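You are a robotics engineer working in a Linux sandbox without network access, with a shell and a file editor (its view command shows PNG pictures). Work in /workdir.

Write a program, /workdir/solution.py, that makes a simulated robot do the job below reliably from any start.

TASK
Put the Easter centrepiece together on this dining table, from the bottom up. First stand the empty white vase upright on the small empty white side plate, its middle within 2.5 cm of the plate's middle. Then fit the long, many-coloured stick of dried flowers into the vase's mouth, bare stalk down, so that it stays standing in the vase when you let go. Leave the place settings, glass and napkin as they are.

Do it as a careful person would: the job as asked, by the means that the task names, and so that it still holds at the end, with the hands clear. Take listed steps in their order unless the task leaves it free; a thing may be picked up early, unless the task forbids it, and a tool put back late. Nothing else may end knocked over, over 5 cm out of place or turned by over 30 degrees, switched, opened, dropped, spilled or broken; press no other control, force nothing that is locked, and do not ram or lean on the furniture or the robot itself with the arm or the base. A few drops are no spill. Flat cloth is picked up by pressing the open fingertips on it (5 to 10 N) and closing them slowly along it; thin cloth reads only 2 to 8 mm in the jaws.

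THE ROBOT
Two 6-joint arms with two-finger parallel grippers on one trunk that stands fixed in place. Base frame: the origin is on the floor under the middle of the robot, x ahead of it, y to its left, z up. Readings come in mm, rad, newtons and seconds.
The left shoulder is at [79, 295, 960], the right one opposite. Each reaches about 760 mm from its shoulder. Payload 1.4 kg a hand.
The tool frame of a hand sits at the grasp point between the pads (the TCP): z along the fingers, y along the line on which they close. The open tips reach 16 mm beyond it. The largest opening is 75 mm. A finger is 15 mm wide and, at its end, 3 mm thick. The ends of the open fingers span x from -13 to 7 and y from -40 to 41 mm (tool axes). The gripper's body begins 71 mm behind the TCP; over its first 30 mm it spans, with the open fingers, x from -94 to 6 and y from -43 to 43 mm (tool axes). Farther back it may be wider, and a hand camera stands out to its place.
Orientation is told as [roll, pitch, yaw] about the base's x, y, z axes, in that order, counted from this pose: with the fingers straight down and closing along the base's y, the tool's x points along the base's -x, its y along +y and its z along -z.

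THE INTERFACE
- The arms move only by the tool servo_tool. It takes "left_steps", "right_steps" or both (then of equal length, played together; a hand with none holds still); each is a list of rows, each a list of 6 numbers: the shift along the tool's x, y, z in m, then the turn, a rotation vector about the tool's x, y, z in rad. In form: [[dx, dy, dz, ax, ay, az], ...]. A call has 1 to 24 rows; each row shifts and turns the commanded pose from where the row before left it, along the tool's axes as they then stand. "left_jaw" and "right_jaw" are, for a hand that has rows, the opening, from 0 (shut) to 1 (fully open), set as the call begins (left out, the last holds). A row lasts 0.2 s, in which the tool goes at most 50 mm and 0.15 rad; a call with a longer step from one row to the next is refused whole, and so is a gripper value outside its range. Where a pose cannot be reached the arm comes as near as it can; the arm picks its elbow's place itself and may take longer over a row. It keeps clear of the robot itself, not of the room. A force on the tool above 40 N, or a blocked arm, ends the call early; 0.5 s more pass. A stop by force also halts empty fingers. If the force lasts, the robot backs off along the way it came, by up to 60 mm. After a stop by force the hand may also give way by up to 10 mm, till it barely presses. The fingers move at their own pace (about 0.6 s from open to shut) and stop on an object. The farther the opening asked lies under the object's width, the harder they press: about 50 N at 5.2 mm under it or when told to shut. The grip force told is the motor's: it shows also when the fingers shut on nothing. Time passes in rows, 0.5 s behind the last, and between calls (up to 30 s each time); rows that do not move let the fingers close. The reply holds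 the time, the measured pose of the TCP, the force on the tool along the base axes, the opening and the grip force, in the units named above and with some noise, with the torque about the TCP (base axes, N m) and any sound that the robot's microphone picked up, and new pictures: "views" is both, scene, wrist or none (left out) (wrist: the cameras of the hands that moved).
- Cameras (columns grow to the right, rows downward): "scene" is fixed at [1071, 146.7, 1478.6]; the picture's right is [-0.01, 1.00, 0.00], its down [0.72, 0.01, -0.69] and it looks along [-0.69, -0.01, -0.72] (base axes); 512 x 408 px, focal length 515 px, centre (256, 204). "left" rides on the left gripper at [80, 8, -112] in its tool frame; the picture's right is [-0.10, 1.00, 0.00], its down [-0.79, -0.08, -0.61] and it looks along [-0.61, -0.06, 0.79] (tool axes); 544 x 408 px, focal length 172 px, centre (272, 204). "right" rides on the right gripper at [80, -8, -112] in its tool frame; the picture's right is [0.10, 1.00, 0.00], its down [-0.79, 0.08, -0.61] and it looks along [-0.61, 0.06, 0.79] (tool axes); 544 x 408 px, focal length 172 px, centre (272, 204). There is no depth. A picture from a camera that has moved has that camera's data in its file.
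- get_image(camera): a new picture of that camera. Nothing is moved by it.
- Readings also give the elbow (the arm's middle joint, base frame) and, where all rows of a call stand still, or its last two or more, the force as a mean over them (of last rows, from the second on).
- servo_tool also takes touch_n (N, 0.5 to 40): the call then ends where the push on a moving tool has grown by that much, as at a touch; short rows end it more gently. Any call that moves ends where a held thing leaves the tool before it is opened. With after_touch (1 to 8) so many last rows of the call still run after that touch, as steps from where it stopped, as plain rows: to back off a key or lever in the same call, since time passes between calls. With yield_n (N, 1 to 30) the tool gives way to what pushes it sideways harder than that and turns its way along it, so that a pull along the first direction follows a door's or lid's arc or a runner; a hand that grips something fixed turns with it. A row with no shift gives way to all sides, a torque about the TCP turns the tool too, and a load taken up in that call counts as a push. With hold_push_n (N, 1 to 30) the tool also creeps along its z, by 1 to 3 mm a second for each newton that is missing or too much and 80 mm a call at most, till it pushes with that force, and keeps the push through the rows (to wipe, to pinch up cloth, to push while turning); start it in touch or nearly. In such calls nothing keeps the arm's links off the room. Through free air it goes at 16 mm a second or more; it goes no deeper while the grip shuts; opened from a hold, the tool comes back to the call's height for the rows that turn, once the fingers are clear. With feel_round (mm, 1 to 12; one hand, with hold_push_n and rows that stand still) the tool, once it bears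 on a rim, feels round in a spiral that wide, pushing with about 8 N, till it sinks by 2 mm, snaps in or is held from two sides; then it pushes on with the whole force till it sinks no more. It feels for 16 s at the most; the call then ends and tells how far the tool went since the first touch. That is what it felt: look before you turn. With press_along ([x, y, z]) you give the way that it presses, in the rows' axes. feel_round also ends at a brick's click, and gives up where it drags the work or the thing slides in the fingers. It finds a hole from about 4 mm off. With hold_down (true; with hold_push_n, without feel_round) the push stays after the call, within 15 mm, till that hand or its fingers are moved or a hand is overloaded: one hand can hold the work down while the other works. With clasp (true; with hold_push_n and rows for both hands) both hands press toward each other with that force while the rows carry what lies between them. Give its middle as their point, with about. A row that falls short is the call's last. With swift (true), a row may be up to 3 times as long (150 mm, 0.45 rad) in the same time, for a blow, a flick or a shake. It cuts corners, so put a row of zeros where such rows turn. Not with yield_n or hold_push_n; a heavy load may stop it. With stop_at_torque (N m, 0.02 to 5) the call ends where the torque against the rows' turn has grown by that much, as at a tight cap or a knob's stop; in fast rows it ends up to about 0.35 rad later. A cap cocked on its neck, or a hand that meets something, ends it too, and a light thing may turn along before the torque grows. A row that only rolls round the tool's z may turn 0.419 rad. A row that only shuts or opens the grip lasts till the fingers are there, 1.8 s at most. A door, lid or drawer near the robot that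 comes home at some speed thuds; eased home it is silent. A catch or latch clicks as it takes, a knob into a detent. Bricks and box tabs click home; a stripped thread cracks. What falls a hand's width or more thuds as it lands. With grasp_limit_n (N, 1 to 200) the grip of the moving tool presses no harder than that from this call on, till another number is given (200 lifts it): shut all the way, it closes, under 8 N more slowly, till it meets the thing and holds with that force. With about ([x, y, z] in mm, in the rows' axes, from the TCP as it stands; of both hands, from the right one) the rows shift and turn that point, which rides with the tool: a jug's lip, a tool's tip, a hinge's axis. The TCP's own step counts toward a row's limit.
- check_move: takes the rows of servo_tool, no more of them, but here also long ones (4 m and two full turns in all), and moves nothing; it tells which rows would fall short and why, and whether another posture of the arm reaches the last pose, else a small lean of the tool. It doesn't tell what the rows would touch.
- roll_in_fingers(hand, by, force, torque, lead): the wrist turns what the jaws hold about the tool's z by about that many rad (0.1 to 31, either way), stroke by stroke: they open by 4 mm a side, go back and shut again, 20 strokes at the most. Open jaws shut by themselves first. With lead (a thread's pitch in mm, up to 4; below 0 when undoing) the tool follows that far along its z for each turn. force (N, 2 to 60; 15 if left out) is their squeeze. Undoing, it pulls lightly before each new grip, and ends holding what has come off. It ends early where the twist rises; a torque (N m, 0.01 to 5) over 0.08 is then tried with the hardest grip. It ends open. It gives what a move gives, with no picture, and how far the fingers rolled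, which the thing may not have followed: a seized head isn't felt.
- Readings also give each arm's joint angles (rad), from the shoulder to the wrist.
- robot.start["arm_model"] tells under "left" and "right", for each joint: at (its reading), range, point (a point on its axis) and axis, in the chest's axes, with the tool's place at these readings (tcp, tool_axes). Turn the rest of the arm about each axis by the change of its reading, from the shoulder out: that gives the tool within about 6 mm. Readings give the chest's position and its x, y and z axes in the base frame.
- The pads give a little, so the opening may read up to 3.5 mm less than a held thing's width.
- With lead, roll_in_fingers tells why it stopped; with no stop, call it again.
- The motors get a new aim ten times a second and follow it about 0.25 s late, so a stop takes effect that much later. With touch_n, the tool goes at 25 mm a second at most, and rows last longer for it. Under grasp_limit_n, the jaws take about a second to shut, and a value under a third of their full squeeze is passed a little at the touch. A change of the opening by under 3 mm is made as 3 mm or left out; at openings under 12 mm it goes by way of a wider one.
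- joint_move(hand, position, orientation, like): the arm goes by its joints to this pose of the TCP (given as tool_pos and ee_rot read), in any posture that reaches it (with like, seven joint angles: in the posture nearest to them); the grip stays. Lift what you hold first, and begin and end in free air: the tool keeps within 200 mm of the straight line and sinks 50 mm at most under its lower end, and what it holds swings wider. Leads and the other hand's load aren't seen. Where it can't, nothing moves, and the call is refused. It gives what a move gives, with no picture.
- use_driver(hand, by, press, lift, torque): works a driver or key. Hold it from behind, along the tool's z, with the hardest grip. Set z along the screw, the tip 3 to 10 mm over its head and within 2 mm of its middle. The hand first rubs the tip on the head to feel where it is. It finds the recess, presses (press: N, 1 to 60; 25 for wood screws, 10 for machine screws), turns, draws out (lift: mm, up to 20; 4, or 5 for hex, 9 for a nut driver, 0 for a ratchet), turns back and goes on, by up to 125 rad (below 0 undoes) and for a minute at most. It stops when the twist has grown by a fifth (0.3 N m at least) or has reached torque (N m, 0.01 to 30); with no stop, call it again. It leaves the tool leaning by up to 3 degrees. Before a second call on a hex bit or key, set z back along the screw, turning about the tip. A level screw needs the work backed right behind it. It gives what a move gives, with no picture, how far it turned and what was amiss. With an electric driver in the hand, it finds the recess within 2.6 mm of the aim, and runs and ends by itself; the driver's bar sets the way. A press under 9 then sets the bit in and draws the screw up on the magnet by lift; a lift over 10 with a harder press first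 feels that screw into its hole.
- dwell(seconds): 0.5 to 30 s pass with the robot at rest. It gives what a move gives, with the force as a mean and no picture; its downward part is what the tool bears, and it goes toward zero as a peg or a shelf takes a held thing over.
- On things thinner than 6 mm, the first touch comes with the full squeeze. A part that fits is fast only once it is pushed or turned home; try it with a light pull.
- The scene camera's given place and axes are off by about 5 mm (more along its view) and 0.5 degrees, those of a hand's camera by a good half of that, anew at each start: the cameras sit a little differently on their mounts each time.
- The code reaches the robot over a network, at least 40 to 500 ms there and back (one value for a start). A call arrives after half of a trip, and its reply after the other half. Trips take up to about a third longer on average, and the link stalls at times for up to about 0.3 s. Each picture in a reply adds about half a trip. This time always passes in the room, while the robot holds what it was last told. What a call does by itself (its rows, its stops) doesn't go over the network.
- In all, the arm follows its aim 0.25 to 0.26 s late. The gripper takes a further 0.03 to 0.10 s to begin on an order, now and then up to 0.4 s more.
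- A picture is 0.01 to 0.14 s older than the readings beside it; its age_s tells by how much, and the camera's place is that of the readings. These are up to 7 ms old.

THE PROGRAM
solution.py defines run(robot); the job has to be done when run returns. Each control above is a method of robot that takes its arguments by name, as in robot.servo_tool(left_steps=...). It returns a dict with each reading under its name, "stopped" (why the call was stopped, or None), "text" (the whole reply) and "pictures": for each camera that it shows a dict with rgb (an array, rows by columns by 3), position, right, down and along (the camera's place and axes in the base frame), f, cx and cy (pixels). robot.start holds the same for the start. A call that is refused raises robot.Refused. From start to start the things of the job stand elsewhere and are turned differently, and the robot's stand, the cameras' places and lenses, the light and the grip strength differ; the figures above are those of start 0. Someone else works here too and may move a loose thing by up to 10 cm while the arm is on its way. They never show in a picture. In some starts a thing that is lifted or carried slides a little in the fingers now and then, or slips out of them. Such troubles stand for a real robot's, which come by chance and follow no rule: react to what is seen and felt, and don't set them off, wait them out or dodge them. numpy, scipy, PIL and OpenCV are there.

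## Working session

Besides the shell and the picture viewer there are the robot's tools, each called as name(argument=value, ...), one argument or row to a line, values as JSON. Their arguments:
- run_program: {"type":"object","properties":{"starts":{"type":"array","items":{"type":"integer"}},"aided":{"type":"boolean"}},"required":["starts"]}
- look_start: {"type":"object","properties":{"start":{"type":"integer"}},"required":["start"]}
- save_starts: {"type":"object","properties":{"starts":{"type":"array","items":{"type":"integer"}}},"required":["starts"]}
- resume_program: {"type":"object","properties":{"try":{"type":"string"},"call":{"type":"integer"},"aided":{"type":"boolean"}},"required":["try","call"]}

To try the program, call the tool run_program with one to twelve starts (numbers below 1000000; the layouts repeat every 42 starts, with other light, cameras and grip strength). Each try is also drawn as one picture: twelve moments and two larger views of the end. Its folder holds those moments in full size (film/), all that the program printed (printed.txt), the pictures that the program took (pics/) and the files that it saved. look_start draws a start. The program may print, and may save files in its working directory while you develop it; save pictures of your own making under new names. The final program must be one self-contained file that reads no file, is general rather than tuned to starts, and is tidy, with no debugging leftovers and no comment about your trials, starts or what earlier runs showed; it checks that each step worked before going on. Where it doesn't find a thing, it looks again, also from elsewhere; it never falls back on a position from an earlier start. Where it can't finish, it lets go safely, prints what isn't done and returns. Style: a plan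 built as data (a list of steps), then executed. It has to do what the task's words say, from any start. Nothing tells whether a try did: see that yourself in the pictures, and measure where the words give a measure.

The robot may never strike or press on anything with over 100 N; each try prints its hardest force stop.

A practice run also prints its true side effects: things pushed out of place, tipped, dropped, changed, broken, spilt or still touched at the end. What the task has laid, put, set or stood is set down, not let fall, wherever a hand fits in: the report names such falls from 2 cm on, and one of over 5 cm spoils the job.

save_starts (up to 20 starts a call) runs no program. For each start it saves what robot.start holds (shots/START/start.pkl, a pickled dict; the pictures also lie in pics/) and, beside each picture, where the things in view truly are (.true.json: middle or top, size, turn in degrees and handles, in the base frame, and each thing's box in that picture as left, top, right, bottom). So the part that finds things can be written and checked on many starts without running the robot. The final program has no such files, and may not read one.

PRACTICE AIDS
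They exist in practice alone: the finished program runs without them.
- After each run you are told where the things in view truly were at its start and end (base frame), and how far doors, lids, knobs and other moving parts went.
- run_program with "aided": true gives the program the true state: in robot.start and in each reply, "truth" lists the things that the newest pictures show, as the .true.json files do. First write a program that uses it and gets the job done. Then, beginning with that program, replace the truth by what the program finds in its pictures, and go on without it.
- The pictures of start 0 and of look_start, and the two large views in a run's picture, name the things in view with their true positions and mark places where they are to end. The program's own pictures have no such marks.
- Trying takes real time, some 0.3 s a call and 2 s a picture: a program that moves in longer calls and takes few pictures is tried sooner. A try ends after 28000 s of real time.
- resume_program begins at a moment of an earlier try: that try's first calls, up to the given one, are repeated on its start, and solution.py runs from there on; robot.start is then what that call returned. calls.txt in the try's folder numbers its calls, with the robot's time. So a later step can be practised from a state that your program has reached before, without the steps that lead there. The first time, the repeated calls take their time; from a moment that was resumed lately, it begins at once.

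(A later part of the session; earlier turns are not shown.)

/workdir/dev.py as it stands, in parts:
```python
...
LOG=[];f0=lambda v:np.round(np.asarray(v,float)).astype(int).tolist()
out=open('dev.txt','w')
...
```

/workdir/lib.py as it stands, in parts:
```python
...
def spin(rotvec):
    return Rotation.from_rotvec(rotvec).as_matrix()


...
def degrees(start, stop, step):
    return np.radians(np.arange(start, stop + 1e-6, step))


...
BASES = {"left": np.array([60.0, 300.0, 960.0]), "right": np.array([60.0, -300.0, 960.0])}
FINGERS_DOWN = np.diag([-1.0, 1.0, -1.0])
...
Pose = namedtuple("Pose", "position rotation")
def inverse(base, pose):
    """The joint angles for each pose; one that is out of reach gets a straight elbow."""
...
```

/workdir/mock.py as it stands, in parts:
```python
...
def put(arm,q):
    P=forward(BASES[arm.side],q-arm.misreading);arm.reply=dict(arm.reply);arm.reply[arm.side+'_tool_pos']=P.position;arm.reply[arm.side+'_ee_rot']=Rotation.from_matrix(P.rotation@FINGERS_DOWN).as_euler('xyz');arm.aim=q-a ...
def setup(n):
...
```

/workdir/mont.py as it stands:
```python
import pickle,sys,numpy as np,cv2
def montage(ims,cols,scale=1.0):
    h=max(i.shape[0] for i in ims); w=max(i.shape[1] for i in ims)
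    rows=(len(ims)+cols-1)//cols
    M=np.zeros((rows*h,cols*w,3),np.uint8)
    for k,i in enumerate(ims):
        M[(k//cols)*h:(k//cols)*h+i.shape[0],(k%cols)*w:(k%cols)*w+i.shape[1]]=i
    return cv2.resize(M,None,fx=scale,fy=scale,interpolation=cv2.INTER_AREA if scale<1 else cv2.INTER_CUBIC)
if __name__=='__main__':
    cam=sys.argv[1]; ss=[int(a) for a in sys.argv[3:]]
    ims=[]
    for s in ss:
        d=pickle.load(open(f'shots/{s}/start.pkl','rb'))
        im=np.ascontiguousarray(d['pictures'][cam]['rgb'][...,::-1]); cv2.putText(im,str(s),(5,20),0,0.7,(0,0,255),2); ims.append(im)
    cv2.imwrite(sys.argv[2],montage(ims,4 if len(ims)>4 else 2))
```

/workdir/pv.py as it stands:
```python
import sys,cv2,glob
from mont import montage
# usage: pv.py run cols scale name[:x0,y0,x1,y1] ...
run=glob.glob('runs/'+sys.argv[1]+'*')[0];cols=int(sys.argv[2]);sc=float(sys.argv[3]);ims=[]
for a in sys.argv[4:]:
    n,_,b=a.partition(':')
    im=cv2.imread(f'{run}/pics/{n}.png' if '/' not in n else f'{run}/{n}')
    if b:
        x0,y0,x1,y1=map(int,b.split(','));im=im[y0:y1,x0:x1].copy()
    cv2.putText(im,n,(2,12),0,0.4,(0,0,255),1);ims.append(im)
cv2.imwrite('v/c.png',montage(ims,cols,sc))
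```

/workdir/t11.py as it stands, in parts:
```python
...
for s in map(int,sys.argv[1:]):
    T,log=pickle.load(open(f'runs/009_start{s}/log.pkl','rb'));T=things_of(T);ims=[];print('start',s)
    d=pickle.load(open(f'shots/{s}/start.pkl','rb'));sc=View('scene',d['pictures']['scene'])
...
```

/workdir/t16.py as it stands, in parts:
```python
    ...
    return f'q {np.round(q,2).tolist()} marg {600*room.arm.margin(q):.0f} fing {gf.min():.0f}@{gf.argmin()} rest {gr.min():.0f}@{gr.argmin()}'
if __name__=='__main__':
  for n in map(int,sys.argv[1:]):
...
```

```bash
cd /workdir && cut -c1-260 runs/011_start0/dev.txt | head -70
```

```text
#1 t=1 look 1.4s {'plate': 0.81, 'vase': 0.7, 'stick': 0.78} plate [445, -30, 768] err [-8, -2, 0] | stick [384, 45, 776] err [-10, -2, 0] | vase [663, 272, 820] err [-8, 0, 0]
       [('sp', 0.94, 0.8), ('sv', 0.87, 0.6), ('ss', 0.78, 0.5), ('rp', 0.79, 0.4), ('rv', 0.54, 1.2), ('rs', 0.36, 1.3), ('lp', 0.8, 1.0), ('ls', 0.46, 0.7)] L [-0.0, -0.6, 0.2, 1.6, -0.6, -1.4] [-2, 1, 1]
#4 t=14 look 1.8s {'plate': 0.68, 'vase': 0.54, 'stick': 0.49} plate [448, -30, 768] err [-5, -2, 0] | stick [387, 45, 776] err [-7, -2, 0] | vase [666, 271, 820] err [-5, -1, 0]
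       [('sp', 0.94, 0.5), ('sv', 0.88, 0.6), ('ss', 0.77, 0.7), ('rp', 0.94, 0.5), ('rv', 0.69, 0.9), ('rs', 0.8, 3.6), ('lp', 0.6, 0.7), ('lv', 0.72, 0.5), ('ls', 0.42, 3.5)] L [-0.2, -0.3, -0.2, 1.2, 0.2, -1.1] [-6, 2, 1]
#4 t=14 survey [([355, 55], 135, 0.23), ([355, 55], 135, 0.23), ([363, 147], 213, 0.19)] [338.0, 80.0, 837.0]
#6 t=23 look 1.8s {'plate': 0.65, 'vase': 0.55, 'stick': 0.51} plate [448, -32, 768] err [-5, -4, 0] | stick [387, 44, 776] err [-7, -3, 0] | vase [667, 270, 820] err [-4, -2, 0]
       [('sp', 0.94, 0.4), ('sv', 0.84, 0.6), ('ss', 0.78, 0.4), ('rp', 0.94, 0.7), ('rv', 0.65, 0.8), ('rs', 0.8, 3.4), ('lv', 0.65, 0.4)] L [-0.2, 0.3, -0.2, 0.9, -0.3, -1.2] [-7, 3, 1]
#9 t=29 look 1.9s {'plate': 0.64, 'vase': 0.54, 'stick': 0.51} plate [448, -31, 768] err [-5, -3, 0] | stick [387, 45, 776] err [-7, -2, 0] | vase [666, 271, 820] err [-5, -1, 0]
       [('sp', 0.94, 0.2), ('sv', 0.78, 0.6), ('ss', 0.78, 0.3), ('rp', 0.92, 0.5), ('rv', 0.68, 0.8), ('rs', 0.8, 3.3), ('lv', 0.61, 0.6)] L [-0.3, 0.5, -0.4, 1.0, -0.3, -1.1] [-6, 3, 1]
#14 t=38 approach 3.9s left tcp [671, 220, 870] miss [1, -1, 7] q [-0.15, 1.0, 0.92, 0.48, 0.06, 0.07] w 44.9 g 0.0 F [-7.8, 0.9, 2.0]
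       hold [73, 50, 72] [-0.67, 0.0, -0.74]
#15 t=41 close_on 0.0s left tcp [674, 225, 870] miss [4, 4, 8] q [-0.14, 1.01, 0.91, 0.48, 0.08, 0.07] w 8.6 g 49.8 F [-6.3, 0.3, 0.4]
#17 t=45 lift_vase 0.0s left tcp [666, 224, 899] miss [-3, 3, -5] q [-0.14, 1.0, 0.79, 0.64, 0.06, 0.06] w 8.6 g 49.9 F [-4.7, 0.5, -5.7]
#22 t=58 look 1.4s {'plate': 0.47, 'stick': 0.46} plate [449, -31, 768] err [-4, -3, 0] | stick [387, 46, 776] err [-7, -1, 0]
       [('sp', 0.71, 0.6), ('ss', 0.62, 0.6), ('rp', 0.64, 0.9), ('rs', 0.79, 3.4)] L [-0.3, 0.5, -0.4, 1.0, -0.3, -1.2] [-6, 3, 1]
       held 0.43 [66, 46, 89] [-0.66, 0.02, -0.75] axis [-0.0, 0.03, 1.0] [460, -43, 854] err [-3, -3, 4] 2 [788.0, 912.0]
#22 t=58 carry_vase 1.6s left tcp [422, -74, 904] miss [1, -1, 0] q [-0.81, 0.55, 1.56, 0.3, 0.07, 0.08] w 8.6 g 49.7 F [-2.3, 1.7, -2.2]
#28 t=71 release 0.0s left tcp [412, -63, 877] miss [0, -1, 7] q [-0.82, 0.54, 1.68, 0.2, 0.1, 0.08] w 45.6 g 0.1 F [-0.2, -0.3, 0.5]
#30 t=74 set_vase_down 0.0s left tcp [391, -45, 965] miss [0, 2, -3] q [-0.83, 0.36, 1.58, 0.51, 0.1, 0.08] w 45.6 g 0.1 F [0.5, 1.1, -3.2]
#31 t=75 look 2.1s {'plate': 0.49, 'vase': 0.52, 'stick': 0.41} plate [447, -31, 768] err [-6, -3, 0] | stick [385, 46, 776] err [-9, -1, 0] | vase [448, -31, 824] err [-7, -3, 0]
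       [('sp', 0.74, 0.7), ('sv', 0.84, 0.6), ('ss', 0.6, 0.7), ('rp', 0.66, 0.5), ('rv', 0.77, 1.8), ('rs', 0.72, 3.9), ('lv', 0.71, 1.4)] L [-0.2, 0.4, -0.1, 1.2, -0.1, -1.4] [-5, 3, 0]
#33 t=84 look 1.8s {'plate': 0.46, 'vase': 0.51, 'stick': 0.46} plate [447, -31, 768] err [-6, -3, 0] | stick [385, 45, 776] err [-9, -2, 0] | vase [449, -30, 824] err [-6, -2, 0]
       [('sp', 0.74, 0.6), ('sv', 0.82, 0.9), ('ss', 0.59, 1.0), ('rp', 0.65, 0.7), ('rv', 0.76, 1.6), ('rs', 0.71, 3.8), ('lv', 0.59, 1.2), ('ls', 0.42, 0.7)] L [-0.2, 0.3, -0.1, 1.1, -0.5, -1.8] [-4, 3, 0]
#33 t=84 survey [([357, 55], 137, 0.29), ([357, 54], 137, 0.29), ([361, 145], 216, 0.21)] [338.0, 80.0, 837.0]
#33 t=84 draw_stick_free 0.1s
#36 t=98 look 1.9s {'plate': 0.46, 'vase': 0.49, 'stick': 0.36} plate [446, -32, 768] err [-7, -4, 0] | stick [383, 45, 776] err [-11, -2, 0] | vase [447, -30, 824] err [-8, -2, 0]
       [('sp', 0.73, 0.7), ('sv', 0.87, 0.8), ('ss', 0.55, 0.8), ('rp', 0.56, 0.9), ('rv', 0.74, 1.9), ('rs', 0.36, 3.5), ('lv', 0.51, 2.0), ('ls', 0.38, 1.9)] L [-0.2, 0.4, -0.8, 1.7, 0.1, -1.8] [-3, 2, 0]
#39 t=104 look 1.9s {'plate': 0.49, 'vase': 0.51, 'stick': 0.33} plate [446, -32, 768] err [-7, -4, 0] | stick [384, 46, 776] err [-10, -1, 0] | vase [447, -31, 824] err [-8, -3, 0]
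       [('sp', 0.73, 0.9), ('sv', 0.87, 0.8), ('ss', 0.53, 2.0), ('rp', 0.55, 2.0), ('rv', 0.73, 1.4)] L [-0.2, 0.5, -0.8, 1.7, 0.1, -1.8] [-3, 2, 0]
   SETBACK the fingers did not get around the stick
#47 t=117 back_out 0.0s left tcp [301, -37, 873] miss [0, 2, -5] q [-1.12, 0.7, 1.36, 1.13, 0.19, -1.26] w 51.9 g 0.0 F [0.7, 0.4, -1.7]
#48 t=118 look 2.6s {'plate': 0.47, 'vase': 0.55, 'stick': 0.42} plate [446, -32, 768] err [-7, -4, 0] | stick [384, 45, 776] err [-11, -2, 0] | vase [447, -31, 824] err [-8, -3, 0]
       [('sp', 0.74, 0.8), ('sv', 0.87, 0.8), ('ss', 0.54, 0.9), ('rp', 0.56, 0.8), ('rv', 0.74, 1.4), ('rs', 0.37, 2.5), ('lv', 0.48, 2.0), ('ls', 0.38, 0.5)] L [-0.2, 0.5, -0.8, 1.6, 0.2, -1.8] [-3, 2, 0]
#51 t=132 look 2.0s {'plate': 0.48, 'vase': 0.53, 'stick': 0.45} plate [445, -32, 768] err [-8, -4, 0] | stick [385, 45, 776] err [-10, -2, 0] | vase [448, -31, 824] err [-7, -3, 0]
       [('sp', 0.74, 0.9), ('sv', 0.85, 1.0), ('ss', 0.53, 0.9), ('rp', 0.56, 0.5), ('rv', 0.74, 1.0), ('rs', 0.37, 2.5), ('lp', 0.55, 1.9), ('lv', 0.52, 2.9), ('ls', 0.53, 1.8)] L [-0.2, 0.5, -0.8, 1.6, 0.0, -2.0] [-3, 2, 1]
#51 t=132 survey [([317, 58], 215, 0.25), ([319, 58], 214, 0.25), ([318, 21], 82, 0.22)] [335.0, 12.0, 820.0]
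#51 t=132 draw_stick_free 0.1s
#54 t=146 look 1.9s {'plate': 0.5, 'vase': 0.52, 'stick': 0.41} plate [446, -32, 768] err [-7, -4, 0] | stick [384, 45, 776] err [-11, -2, 0] | vase [447, -31, 824] err [-8, -3, 0]
       [('sp', 0.73, 0.6), ('sv', 0.88, 0.7), ('ss', 0.54, 0.8), ('rp', 0.55, 0.4), ('rv', 0.75, 1.5), ('rs', 0.37, 3.3), ('lv', 0.47, 1.9), ('ls', 0.38, 1.5)] L [-0.2, 0.5, -0.8, 1.7, 0.2, -2.0] [-3, 2, 1]
#57 t=152 look 1.8s {'plate': 0.49, 'vase': 0.53, 'stick': 0.34} plate [446, -33, 768] err [-7, -5, 0] | stick [385, 46, 776] err [-10, -1, 0] | vase [447, -32, 824] err [-8, -4, 0]
       [('sp', 0.74, 0.6), ('sv', 0.85, 0.6), ('ss', 0.53, 1.3), ('rp', 0.56, 0.7), ('rv', 0.75, 0.8)] L [-0.2, 0.5, -0.8, 1.7, 0.2, -2.0] [-3, 2, 1]
   SETBACK the fingers did not get around the stick
#62 t=162 back_out 0.0s left tcp [303, -38, 883] miss [1, 1, -4] q [-1.12, 0.71, 1.3, 1.19, 0.18, -1.25] w 51.9 g 0.0 F [0.6, 0.6, -3.1]
#63 t=163 look 2.7s {'plate': 0.47, 'vase': 0.61, 'stick': 0.43} plate [446, -33, 768] err [-7, -5, 0] | stick [385, 45, 776] err [-11, -2, 0] | vase [448, -31, 824] err [-8, -4, 0]
       [('sp', 0.73, 0.8), ('sv', 0.88, 0.6), ('ss', 0.54, 0.5), ('rp', 0.54, 1.5), ('rv', 0.75, 1.4), ('rs', 0.4, 3.2), ('lv', 0.51, 2.5), ('ls', 0.42, 2.0)] L [-0.2, 0.5, -0.8, 1.6, 0.2, -2.0] [-3, 2, 1]
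#66 t=177 look 2.1s {'plate': 0.48, 'vase': 0.6, 'stick': 0.46} plate [445, -32, 768] err [-8, -4, 0] | stick [386, 44, 776] err [-10, -3, 0] | vase [448, -31, 824] err [-8, -4, 0]
       [('sp', 0.73, 1.1), ('sv', 0.88, 0.8), ('ss', 0.53, 0.9), ('rp', 0.56, 0.4), ('rv', 0.73, 1.3), ('rs', 0.4, 3.2), ('lp', 0.51, 1.3), ('lv', 0.66, 1.2), ('ls', 0.5, 1.2)] L [-0.2, 0.4, -0.8, 1.5, 0.0, -2.1] [-3, 1, 1]
#66 t=177 survey [([309, 66], 222, 0.25), ([320, 56], 212, 0.25), ([315, 13], 71, 0.22)] [333.0, 13.0, 819.0]
#66 t=177 draw_stick_free 0.1s
#69 t=191 look 1.9s {'plate': 0.49, 'vase': 0.57, 'stick': 0.43} plate [446, -33, 768] err [-7, -5, 0] | stick [385, 44, 776] err [-11, -3, 0] | vase [448, -32, 824] err [-8, -5, 0]
       [('sp', 0.73, 0.7), ('sv', 0.89, 0.5), ('ss', 0.54, 0.5), ('rp', 0.57, 0.6), ('rv', 0.75, 1.3), ('rs', 0.4, 3.4), ('lv', 0.46, 2.2), ('ls', 0.39, 1.6)] L [-0.1, 0.4, -0.7, 1.5, 0.1, -2.0] [-3, 1, 1]
#72 t=197 look 2.1s {'plate': 0.49, 'vase': 0.56, 'stick': 0.33} plate [445, -33, 768] err [-8, -5, 0] | stick [386, 45, 776] err [-10, -2, 0] | vase [448, -32, 824] err [-8, -5, 0]
       [('sp', 0.73, 0.7), ('sv', 0.87, 0.3), ('ss', 0.53, 2.0), ('rp', 0.55, 0.6), ('rv', 0.75, 1.2)] L [-0.2, 0.4, -0.7, 1.5, 0.1, -2.0] [-3, 1, 1]
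   SETBACK the fingers did not get around the stick
#79 t=209 back_out 0.0s left tcp [305, -36, 875] miss [1, 2, -3] q [-1.11, 0.72, 1.31, 1.17, 0.18, -1.26] w 51.9 g 0.0 F [0.6, 1.0, -3.0]
#80 t=210 look 2.4s {'plate': 0.48, 'vase': 0.6, 'stick': 0.44} plate [445, -33, 768] err [-8, -5, 0] | stick [387, 45, 776] err [-10, -2, 0] | vase [448, -32, 824] err [-8, -5, 0]
       [('sp', 0.73, 0.6), ('sv', 0.86, 0.9), ('ss', 0.54, 0.7), ('rp', 0.55, 0.6), ('rv', 0.76, 1.3), ('rs', 0.42, 3.2), ('lv', 0.48, 2.5), ('ls', 0.42, 2.1)] L [-0.2, 0.5, -0.8, 1.4, 0.0, -2.0] [-3, 1, 2]
#83 t=224 look 2.1s {'plate': 0.53, 'vase': 0.65, 'stick': 0.49} plate [445, -33, 768] err [-8, -5, 0] | stick [387, 44, 776] err [-10, -3, 0] | vase [448, -32, 824] err [-8, -5, 0]
       [('sp', 0.73, 0.8), ('sv', 0.85, 0.6), ('ss', 0.54, 1.1), ('rp', 0.57, 0.4), ('rv', 0.73, 1.2), ('rs', 0.43, 3.2), ('lp', 0.56, 1.0), ('lv', 0.62, 0.7), ('ls', 0.56, 1.6)] L [-0.2, 0.5, -0.8, 1.5, 0.0, -2.1] [-3, 1, 2]
#83 t=224 survey [([310, 57], 215, 0.25), ([311, 57], 215, 0.25), ([328, 35], 196, 0.24)] [331.0, 14.0, 817.0]
#83 t=224 draw_stick_free 0.1s
#86 t=238 look 2.0s {'plate': 0.49, 'vase': 0.59, 'stick': 0.44} plate [445, -34, 768] err [-8, -6, 0] | stick [387, 44, 776] err [-10, -3, 0] | vase [448, -32, 824] err [-8, -5, 0]
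       [('sp', 0.73, 0.5), ('sv', 0.86, 0.9), ('ss', 0.54, 0.9), ('rp', 0.57, 0.5), ('rv', 0.73, 1.2), ('rs', 0.42, 2.9), ('lv', 0.49, 2.2), ('ls', 0.42, 2.3)] L [-0.2, 0.5, -0.8, 1.5, 0.0, -2.0] [-3, 1, 2]
#89 t=245 look 2.1s {'plate': 0.49, 'vase': 0.57, 'stick': 0.29} plate [445, -34, 768] err [-8, -6, 0] | stick [387, 44, 776] err [-10, -3, 0] | vase [448, -32, 824] err [-8, -5, 0]
       [('sp', 0.73, 0.7), ('sv', 0.86, 0.7), ('ss', 0.54, 2.4), ('rp', 0.58, 0.6), ('rv', 0.73, 0.8), ('ls', 0.36, 1.7)] L [-0.2, 0.4, -0.8, 1.5, 0.2, -2.0] [-4, 1, 3]
   SETBACK the fingers did not get around the stick
#97 t=257 back_out 0.0s left tcp [304, -38, 868] miss [1, 1, -4] q [-1.11, 0.75, 1.3, 1.16, 0.17, -1.25] w 51.9 g 0.1 F [0.5, -2.9, -1.4]
#98 t=258 look 2.7s {'plate': 0.52, 'vase': 0.59, 'stick': 0.53} plate [445, -33, 768] err [-8, -5, 0] | stick [387, 44, 776] err [-10, -4, 0] | vase [448, -32, 824] err [-8, -5, 0]
       [('sp', 0.73, 0.6), ('sv', 0.86, 0.8), ('ss', 0.51, 2.3), ('rp', 0.67, 0.6), ('rv', 0.74, 1.1), ('rs', 0.69, 3.7), ('lv', 0.48, 3.1), ('ls', 0.53, 2.7)] L [-0.2, 0.5, -0.8, 1.5, 0.3, -2.0] [-4, 1, 3]
#101 t=273 look 2.2s {'plate': 0.54, 'vase': 0.64, 'stick': 0.62} plate [444, -33, 768] err [-9, -5, 0] | stick [388, 43, 776] err [-9, -5, 0] | vase [448, -32, 824] err [-8, -5, 0]
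```

View /workdir/runs/011_start0/film.png

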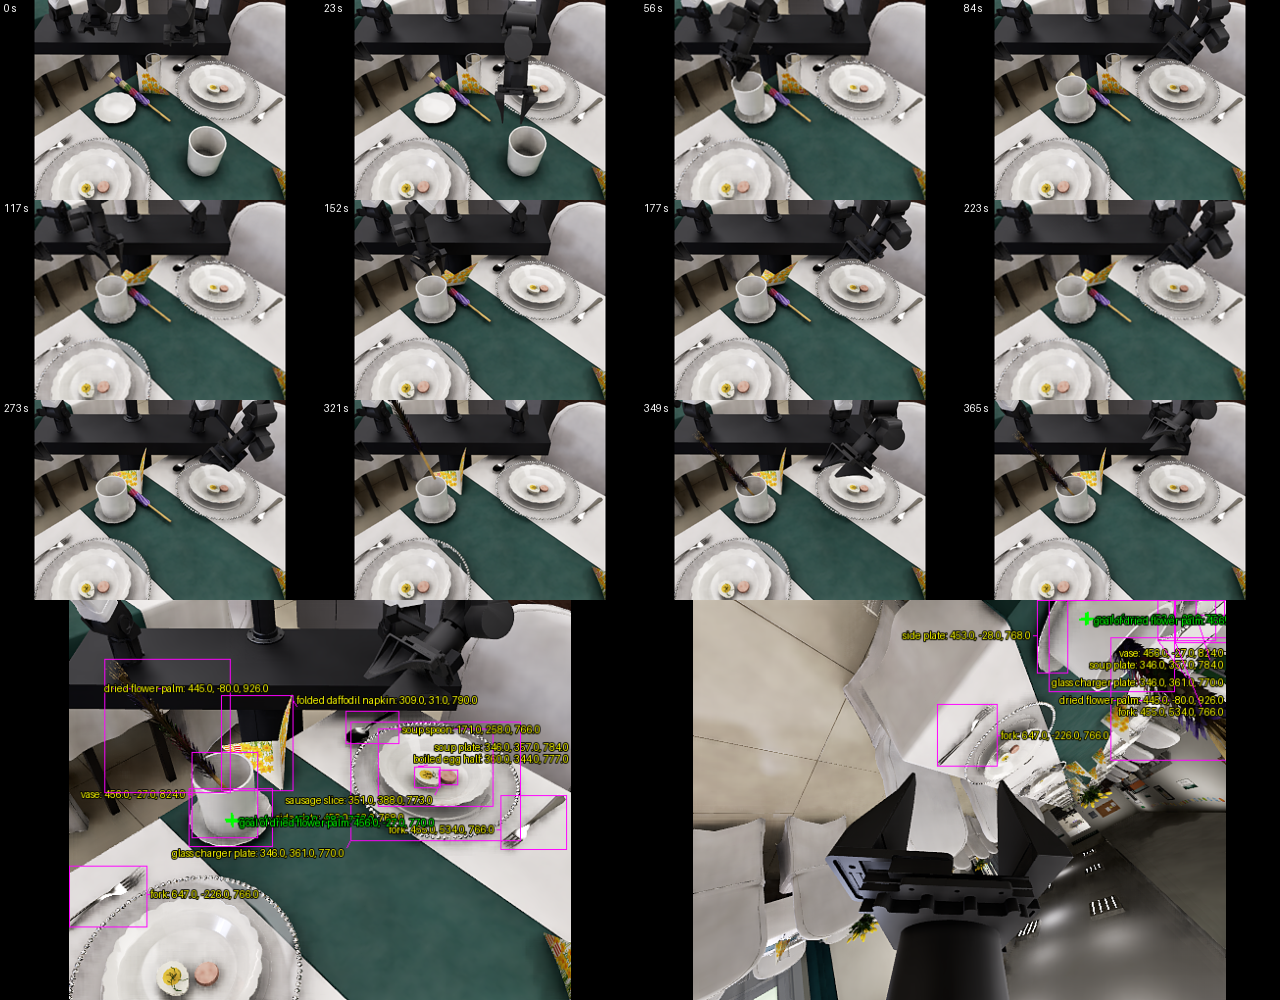

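```bash
cd /workdir && cat > track.py <<'E'
import sys,glob,pickle
from lib import *
def replay(run,side='left'):
    run=glob.glob('runs/'+run+'*')[0];LOG=pickle.load(open(run+'/log.pkl','rb'))
    rp=lambda r:Pose(np.array(r[side+'_tool_pos'],float),Rotation.from_euler('xyz',r[side+'_ee_rot']).as_matrix()@FINGERS_DOWN)
    c=rp(LOG[0][2]);out=[]
    for n,k,r in LOG:
        rows=k.get(side+'_steps')
        if rows is None: continue
        for row in rows: c=Pose(c.position+c.rotation@np.array(row[:3])*1000,c.rotation@spin(row[3:]))
        if r['stopped']: c=rp(r)
        out.append((n,len(rows),c,rp(r),r,k))
    return out
if __name__=='__main__':
    a,b=int(sys.argv[2]),int(sys.argv[3]);prev=None
    for n,m,c,p,r,k in replay(sys.argv[1]):
        qc,qm=inverse(BASES['left'],c),inverse(BASES['left'],p)
        if a<=n<=b: print(n,m,'cmd',np.round(c.position).astype(int).tolist(),'meas',np.round(p.position).astype(int).tolist(),'dqc',np.round(np.degrees(qc-prev),1).tolist(),'err',np.round(np.degrees(qm-qc),2).tolist(),'F',r['left_contact_force'],r['left_width'])
        prev=qc
E
python3 track.py 011 2 47
```

```text
2 20 cmd [415, 354, 1025] meas [416, 355, 1023] dqc [41.9, -8.1, 7.5, -22.1, -49.8, -57.5] err [-0.11, 0.68, -0.48, 0.48, 0.38, 0.21] F [6.2, 3.2, 2.2] 74.9
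4 1 cmd [415, 354, 1025] meas [416, 354, 1023] dqc [0.0, 0.0, 0.0, 0.0, 0.0, 0.0] err [-0.14, 0.69, -0.46, 0.43, 0.39, 0.24] F [2.8, 1.8, 1.7] 74.9
5 20 cmd [656, 219, 954] meas [652, 221, 959] dqc [-34.5, 44.0, -49.0, -15.3, 53.2, 47.2] err [0.19, -1.23, 1.05, 0.2, -0.23, -0.28] F [-13.4, 1.5, -2.7] 44.9
6 1 cmd [656, 219, 954] meas [652, 221, 959] dqc [0.0, 0.0, 0.0, 0.0, 0.0, 0.0] err [0.18, -1.26, 1.04, 0.22, -0.22, -0.27] F [-8.2, 1.7, -0.8] 44.9
7 1 cmd [652, 219, 957] meas [652, 221, 962] dqc [-0.2, 0.1, -1.2, 2.1, 0.6, 0.2] err [0.25, -0.52, 0.11, -0.1, -0.3, -0.44] F [-3.0, 1.4, -1.5] 44.9
8 5 cmd [683, 220, 904] meas [681, 220, 910] dqc [0.6, 9.0, -4.0, -6.2, -0.6, -0.6] err [-0.11, -0.78, 0.24, 0.67, 0.4, 0.35] F [-0.7, 0.6, 0.8] 44.9
9 1 cmd [683, 220, 904] meas [681, 219, 909] dqc [0.0, 0.0, 0.0, 0.0, 0.0, 0.0] err [-0.15, -0.71, 0.16, 0.69, 0.43, 0.38] F [-5.8, -0.1, -0.4] 44.9
10 1 cmd [681, 221, 911] meas [679, 220, 901] dqc [0.2, -1.6, 1.8, -0.5, -0.2, -0.2] err [-0.25, 0.6, 0.53, -0.21, 0.44, 0.32] F [7.1, -1.5, 0.1] 44.9
11 1 cmd [681, 222, 916] meas [679, 220, 905] dqc [0.1, -0.1, -1.0, 0.8, -0.2, -0.1] err [-0.29, 0.74, 0.64, -0.22, 0.51, 0.26] F [2.8, -1.4, -1.7] 44.9
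12 1 cmd [682, 222, 918] meas [680, 221, 909] dqc [0.0, -0.1, -0.1, 0.0, -0.1, 0.1] err [-0.13, 0.44, 0.81, -0.4, 0.06, 0.1] F [10.3, -2.2, 0.1] 44.9
13 1 cmd [681, 221, 916] meas [679, 221, 910] dqc [-0.2, 0.3, -0.2, 0.2, 0.5, 0.2] err [0.01, 0.24, 0.39, 0.23, -0.34, -0.06] F [6.6, -1.1, 0.2] 44.9
14 9 cmd [681, 221, 865] meas [681, 220, 874] dqc [-0.0, 1.7, 7.8, -8.5, 0.0, -0.0] err [-0.17, -1.1, 0.46, -0.09, 0.08, 0.15] F [-7.8, 0.9, 2.0] 44.9
15 8 cmd [681, 221, 865] meas [684, 224, 874] dqc [0.0, 0.0, 0.0, 0.0, 0.0, 0.0] err [0.09, -0.71, -0.11, -0.3, 0.83, -0.16] F [-6.3, 0.3, 0.4] 8.6
16 4 cmd [694, 222, 888] meas [684, 225, 876] dqc [0.0, -1.3, -0.3, -2.9, 0.4, -0.7] err [0.13, 0.34, 0.4, 2.36, 0.34, 0.45] F [4.2, 0.0, 1.4] 8.6
17 8 cmd [691, 222, 942] meas [676, 223, 903] dqc [0.0, -1.6, -9.1, 10.1, -0.0, 0.0] err [0.07, 1.67, 2.37, 1.89, -0.61, 0.39] F [-4.7, 0.5, -5.7] 8.6
18 24 cmd [541, 35, 939] meas [525, 41, 902] dqc [-21.9, -24.8, 43.2, -18.8, 0.1, 0.1] err [0.03, 2.48, 0.87, 3.18, -0.94, 0.62] F [6.2, -4.2, -4.3] 8.6
19 16 cmd [443, -86, 929] meas [428, -74, 906] dqc [-16.7, -0.2, 2.3, -1.4, 1.1, 1.2] err [0.15, 0.61, 1.48, 3.16, -1.08, 0.6] F [-2.6, 2.9, -3.5] 8.6
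20 1 cmd [444, -87, 931] meas [429, -74, 906] dqc [-0.0, -0.1, -0.0, -0.6, 0.2, -0.3] err [0.15, 0.71, 1.47, 3.67, -1.12, 0.78] F [-3.4, 4.4, -3.1] 8.6
21 1 cmd [446, -88, 933] meas [431, -76, 908] dqc [0.0, -0.1, 0.0, -0.5, 0.0, -0.2] err [0.19, 0.83, 1.5, 3.27, -1.14, 0.94] F [-4.6, 5.3, -2.7] 8.6
22 1 cmd [446, -88, 933] meas [431, -77, 908] dqc [0.0, 0.0, 0.0, 0.0, 0.0, 0.0] err [0.16, 0.82, 1.47, 3.3, -1.2, 0.88] F [-2.3, 1.7, -2.2] 8.6
23 3 cmd [436, -77, 927] meas [421, -66, 890] dqc [-0.4, -2.4, 4.8, -1.7, 1.2, -1.0] err [0.18, 2.5, 1.14, 2.92, -1.3, 1.02] F [1.7, 0.1, -5.8] 8.6
24 1 cmd [435, -77, 934] meas [422, -67, 900] dqc [-0.0, -0.8, -0.2, 0.7, 0.1, 0.3] err [0.21, 2.21, 1.16, 2.55, -1.35, 0.83] F [5.4, -5.5, -4.8] 8.6
25 1 cmd [434, -76, 930] meas [421, -66, 898] dqc [-0.0, 0.3, -0.0, 0.4, 0.0, 0.2] err [0.26, 1.9, 1.46, 2.32, -1.44, 0.79] F [1.5, -1.1, -5.2] 8.6
26 5 cmd [434, -76, 898] meas [421, -67, 882] dqc [-0.0, 2.9, 2.7, -4.5, 0.0, -0.0] err [0.15, 0.41, 0.91, 2.94, -1.25, 0.8] F [0.1, 0.9, -2.1] 8.6
27 5 cmd [420, -65, 869] meas [421, -66, 880] dqc [0.1, 1.7, 1.6, 1.9, -1.1, 0.6] err [0.17, -1.21, -0.43, 0.82, -0.27, 0.29] F [-3.3, 3.5, 5.1] 8.6
28 8 cmd [420, -65, 869] meas [421, -67, 881] dqc [0.0, 0.0, 0.0, 0.0, 0.0, 0.0] err [0.11, -1.25, -0.5, 0.82, -0.22, 0.32] F [-0.2, -0.3, 0.5] 45.6
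29 4 cmd [421, -66, 923] meas [419, -64, 912] dqc [0.0, -4.3, -6.1, 9.8, -0.0, 0.0] err [0.12, 0.59, 1.04, -0.75, -0.23, 0.29] F [-2.5, 4.3, -1.8] 45.6
30 5 cmd [399, -49, 977] meas [400, -48, 968] dqc [-0.5, -8.1, -1.1, 9.2, 0.3, 0.9] err [0.34, 0.78, 0.53, -0.45, -0.47, -0.16] F [0.5, 1.1, -3.2] 45.6
31 1 cmd [399, -49, 977] meas [400, -48, 968] dqc [0.0, 0.0, 0.0, 0.0, 0.0, 0.0] err [0.23, 0.69, 0.67, -0.6, -0.27, -0.09] F [1.1, 0.2, -1.0] 45.6
32 20 cmd [297, 294, 921] meas [298, 295, 917] dqc [70.1, -5.5, 24.2, 40.6, -32.6, 30.2] err [-0.11, 0.51, -0.13, -0.53, 0.54, -0.36] F [4.4, 1.8, -0.4] 74.9
33 1 cmd [297, 294, 921] meas [298, 295, 917] dqc [0.0, 0.0, 0.0, 0.0, 0.0, 0.0] err [-0.11, 0.52, -0.12, -0.55, 0.54, -0.36] F [2.9, 0.8, -1.0] 74.9
34 24 cmd [333, 142, 903] meas [329, 147, 909] dqc [-51.8, 13.8, -25.1, 2.1, 17.7, -63.0] err [0.38, -0.97, 0.33, 1.15, 0.35, 0.3] F [-6.0, 4.7, 1.1] 51.9
35 16 cmd [310, -46, 873] meas [308, -43, 874] dqc [-34.4, 14.1, -14.8, -5.9, 18.9, -43.1] err [0.02, -0.46, 0.44, 0.28, -0.24, 0.43] F [-2.6, 5.1, -0.7] 51.9
36 1 cmd [310, -46, 873] meas [308, -44, 874] dqc [0.0, 0.0, 0.0, 0.0, 0.0, 0.0] err [-0.02, -0.56, 0.59, 0.13, -0.2, 0.44] F [-1.9, 4.8, -1.2] 51.9
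37 1 cmd [302, -43, 874] meas [303, -41, 867] dqc [-0.4, -2.1, 3.0, -1.3, -1.1, -0.2] err [0.21, 0.91, 0.22, -0.41, 0.23, 0.35] F [5.0, -8.3, -0.5] 51.9
38 5 cmd [308, -34, 812] meas [308, -37, 817] dqc [1.2, 4.6, 6.9, -10.7, 0.1, -0.9] err [-0.21, -0.63, -0.01, -0.16, 0.07, 0.55] F [-0.5, 0.4, 1.7] 51.9
39 1 cmd [308, -34, 812] meas [308, -37, 817] dqc [0.0, 0.0, 0.0, 0.0, 0.0, 0.0] err [-0.21, -0.64, -0.02, -0.14, 0.07, 0.55] F [-0.4, -0.3, 1.6] 51.9
40 1 cmd [310, -34, 819] meas [308, -35, 816] dqc [0.2, -1.4, 0.8, -0.5, 0.1, -0.6] err [-0.25, 0.59, -0.25, -0.08, 0.04, 0.64] F [3.5, -6.0, -1.5] 51.9
41 1 cmd [310, -33, 821] meas [309, -34, 815] dqc [0.1, -0.2, -0.2, 0.7, 0.0, -0.4] err [-0.13, 0.8, -0.04, -0.62, 0.02, 0.46] F [0.9, -3.7, -1.1] 51.9
42 1 cmd [309, -33, 823] meas [308, -32, 816] dqc [-0.1, -0.2, -0.2, 0.5, 0.0, 0.2] err [-0.11, 0.91, 0.16, -0.38, 0.02, 0.31] F [0.1, 0.9, -1.1] 51.9
43 1 cmd [310, -35, 825] meas [308, -32, 817] dqc [-0.0, -0.1, -0.2, -0.2, -0.0, 0.2] err [-0.04, 0.96, 0.28, -0.17, -0.05, 0.09] F [0.4, 0.3, -1.1] 51.9
44 7 cmd [309, -33, 779] meas [310, -38, 801] dqc [-0.0, 5.1, 2.5, -6.7, 0.0, 0.0] err [-0.37, -2.68, -0.87, 2.23, 0.59, 0.21] F [-0.6, -0.6, 8.5] 52.3
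45 1 cmd [308, -32, 773] meas [310, -39, 800] dqc [0.1, 0.5, 0.6, -1.0, -0.1, 0.0] err [-0.63, -3.12, -1.0, 2.24, 1.12, 0.27] F [-2.2, -2.3, 10.9] 51.9
46 5 cmd [310, -40, 838] meas [310, -38, 829] dqc [-0.7, -6.8, -4.0, 8.8, 1.3, 0.0] err [0.15, 0.93, 0.5, -0.87, -0.12, 0.03] F [1.6, -1.8, -1.6] 51.9
47 3 cmd [305, -42, 882] meas [305, -40, 872] dqc [-0.8, -2.8, -5.8, 8.9, 0.1, 1.2] err [0.23, 1.12, 0.5, -0.74, -0.15, -0.11] F [0.7, 0.4, -1.7] 51.9
```

```bash
cd /workdir && ls runs/011_start0/pics | head -20; python3 pv.py 011 3 1.0 001_scene 001_left 001_right 004_scene 004_left 004_right 2>&1 | tail -1
```

```text
000_left.json
000_left.png
000_right.json
000_right.png
000_scene.json
000_scene.png
001_left.json
001_left.png
001_right.json
001_right.png
001_scene.json
001_scene.png
006_left.json
006_left.png
006_right.json
006_right.png
006_scene.json
006_scene.png
009_left.json
009_left.png
AttributeError: 'NoneType' object has no attribute 'shape'
```

View /workdir/v/c.png

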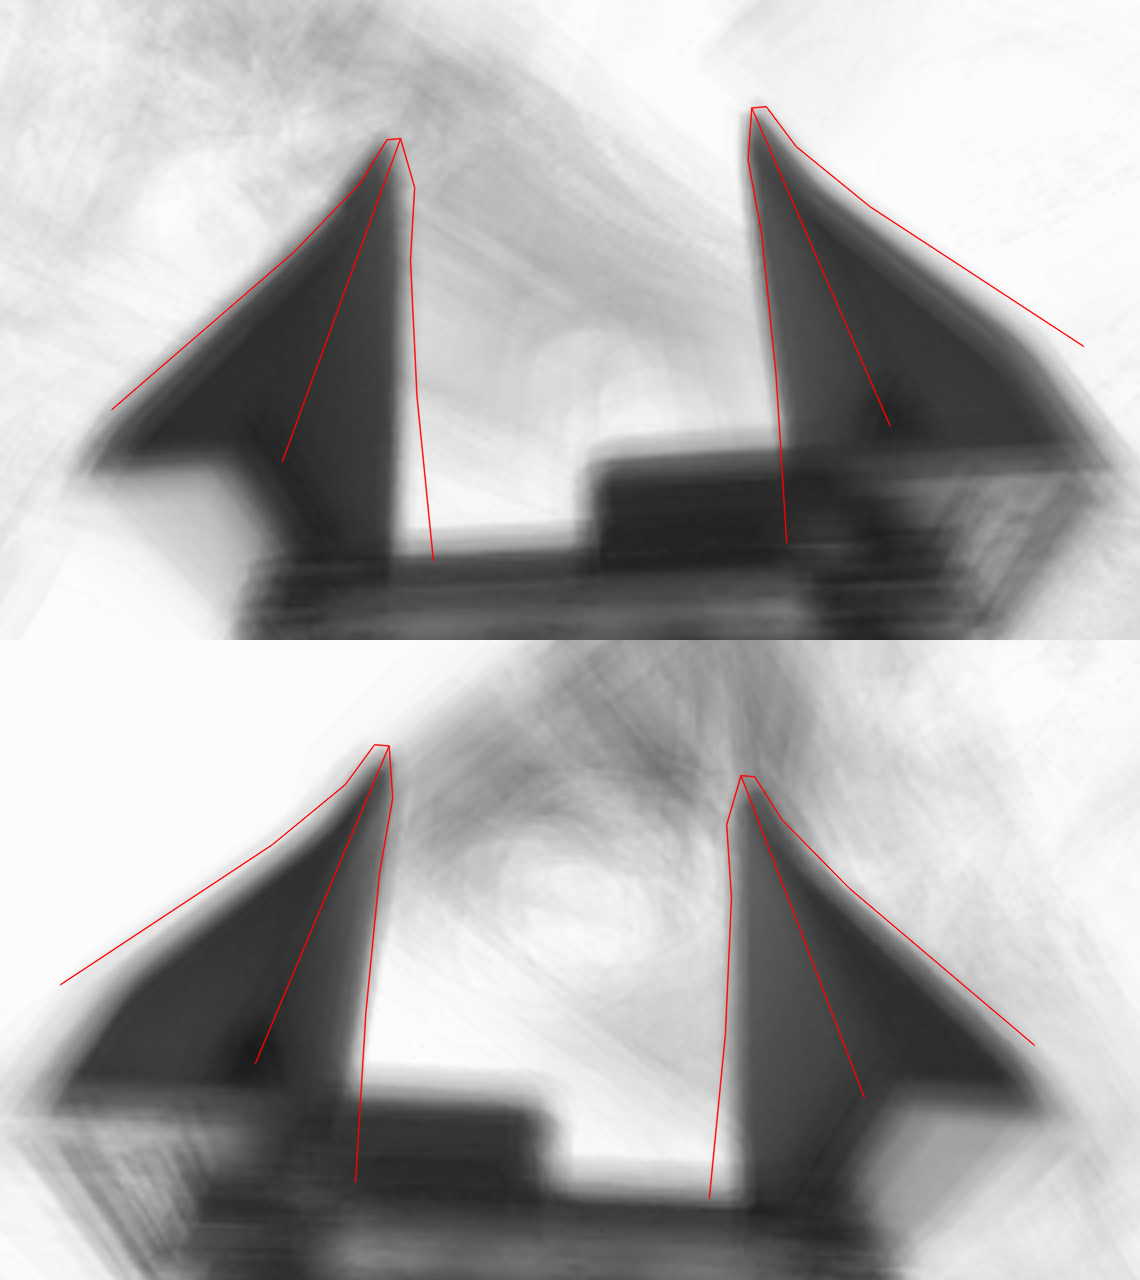

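```bash
cd /workdir && ls runs/011_start0/pics | grep scene.png | tr '\n' ' '; python3 pv.py 011 3 1.0 001_scene 001_left 001_right 006_scene 006_left 006_right 2>&1 | tail -1
```

```text
000_scene.png 001_scene.png 006_scene.png 009_scene.png 013_scene.png 030_scene.png 041_scene.png 044_scene.png 048_scene.png 052_scene.png 063_scene.png 067_scene.png 071_scene.png 074_scene.png 081_scene.png 085_scene.png 089_scene.png 092_scene.png 101_scene.png 105_scene.png 109_scene.png 112_scene.png 121_scene.png 124_scene.png 127_scene.png 130_scene.png 136_scene.png 139_scene.png 146_scene.png 149_scene.png 150_scene.png 153_scene.png 
```

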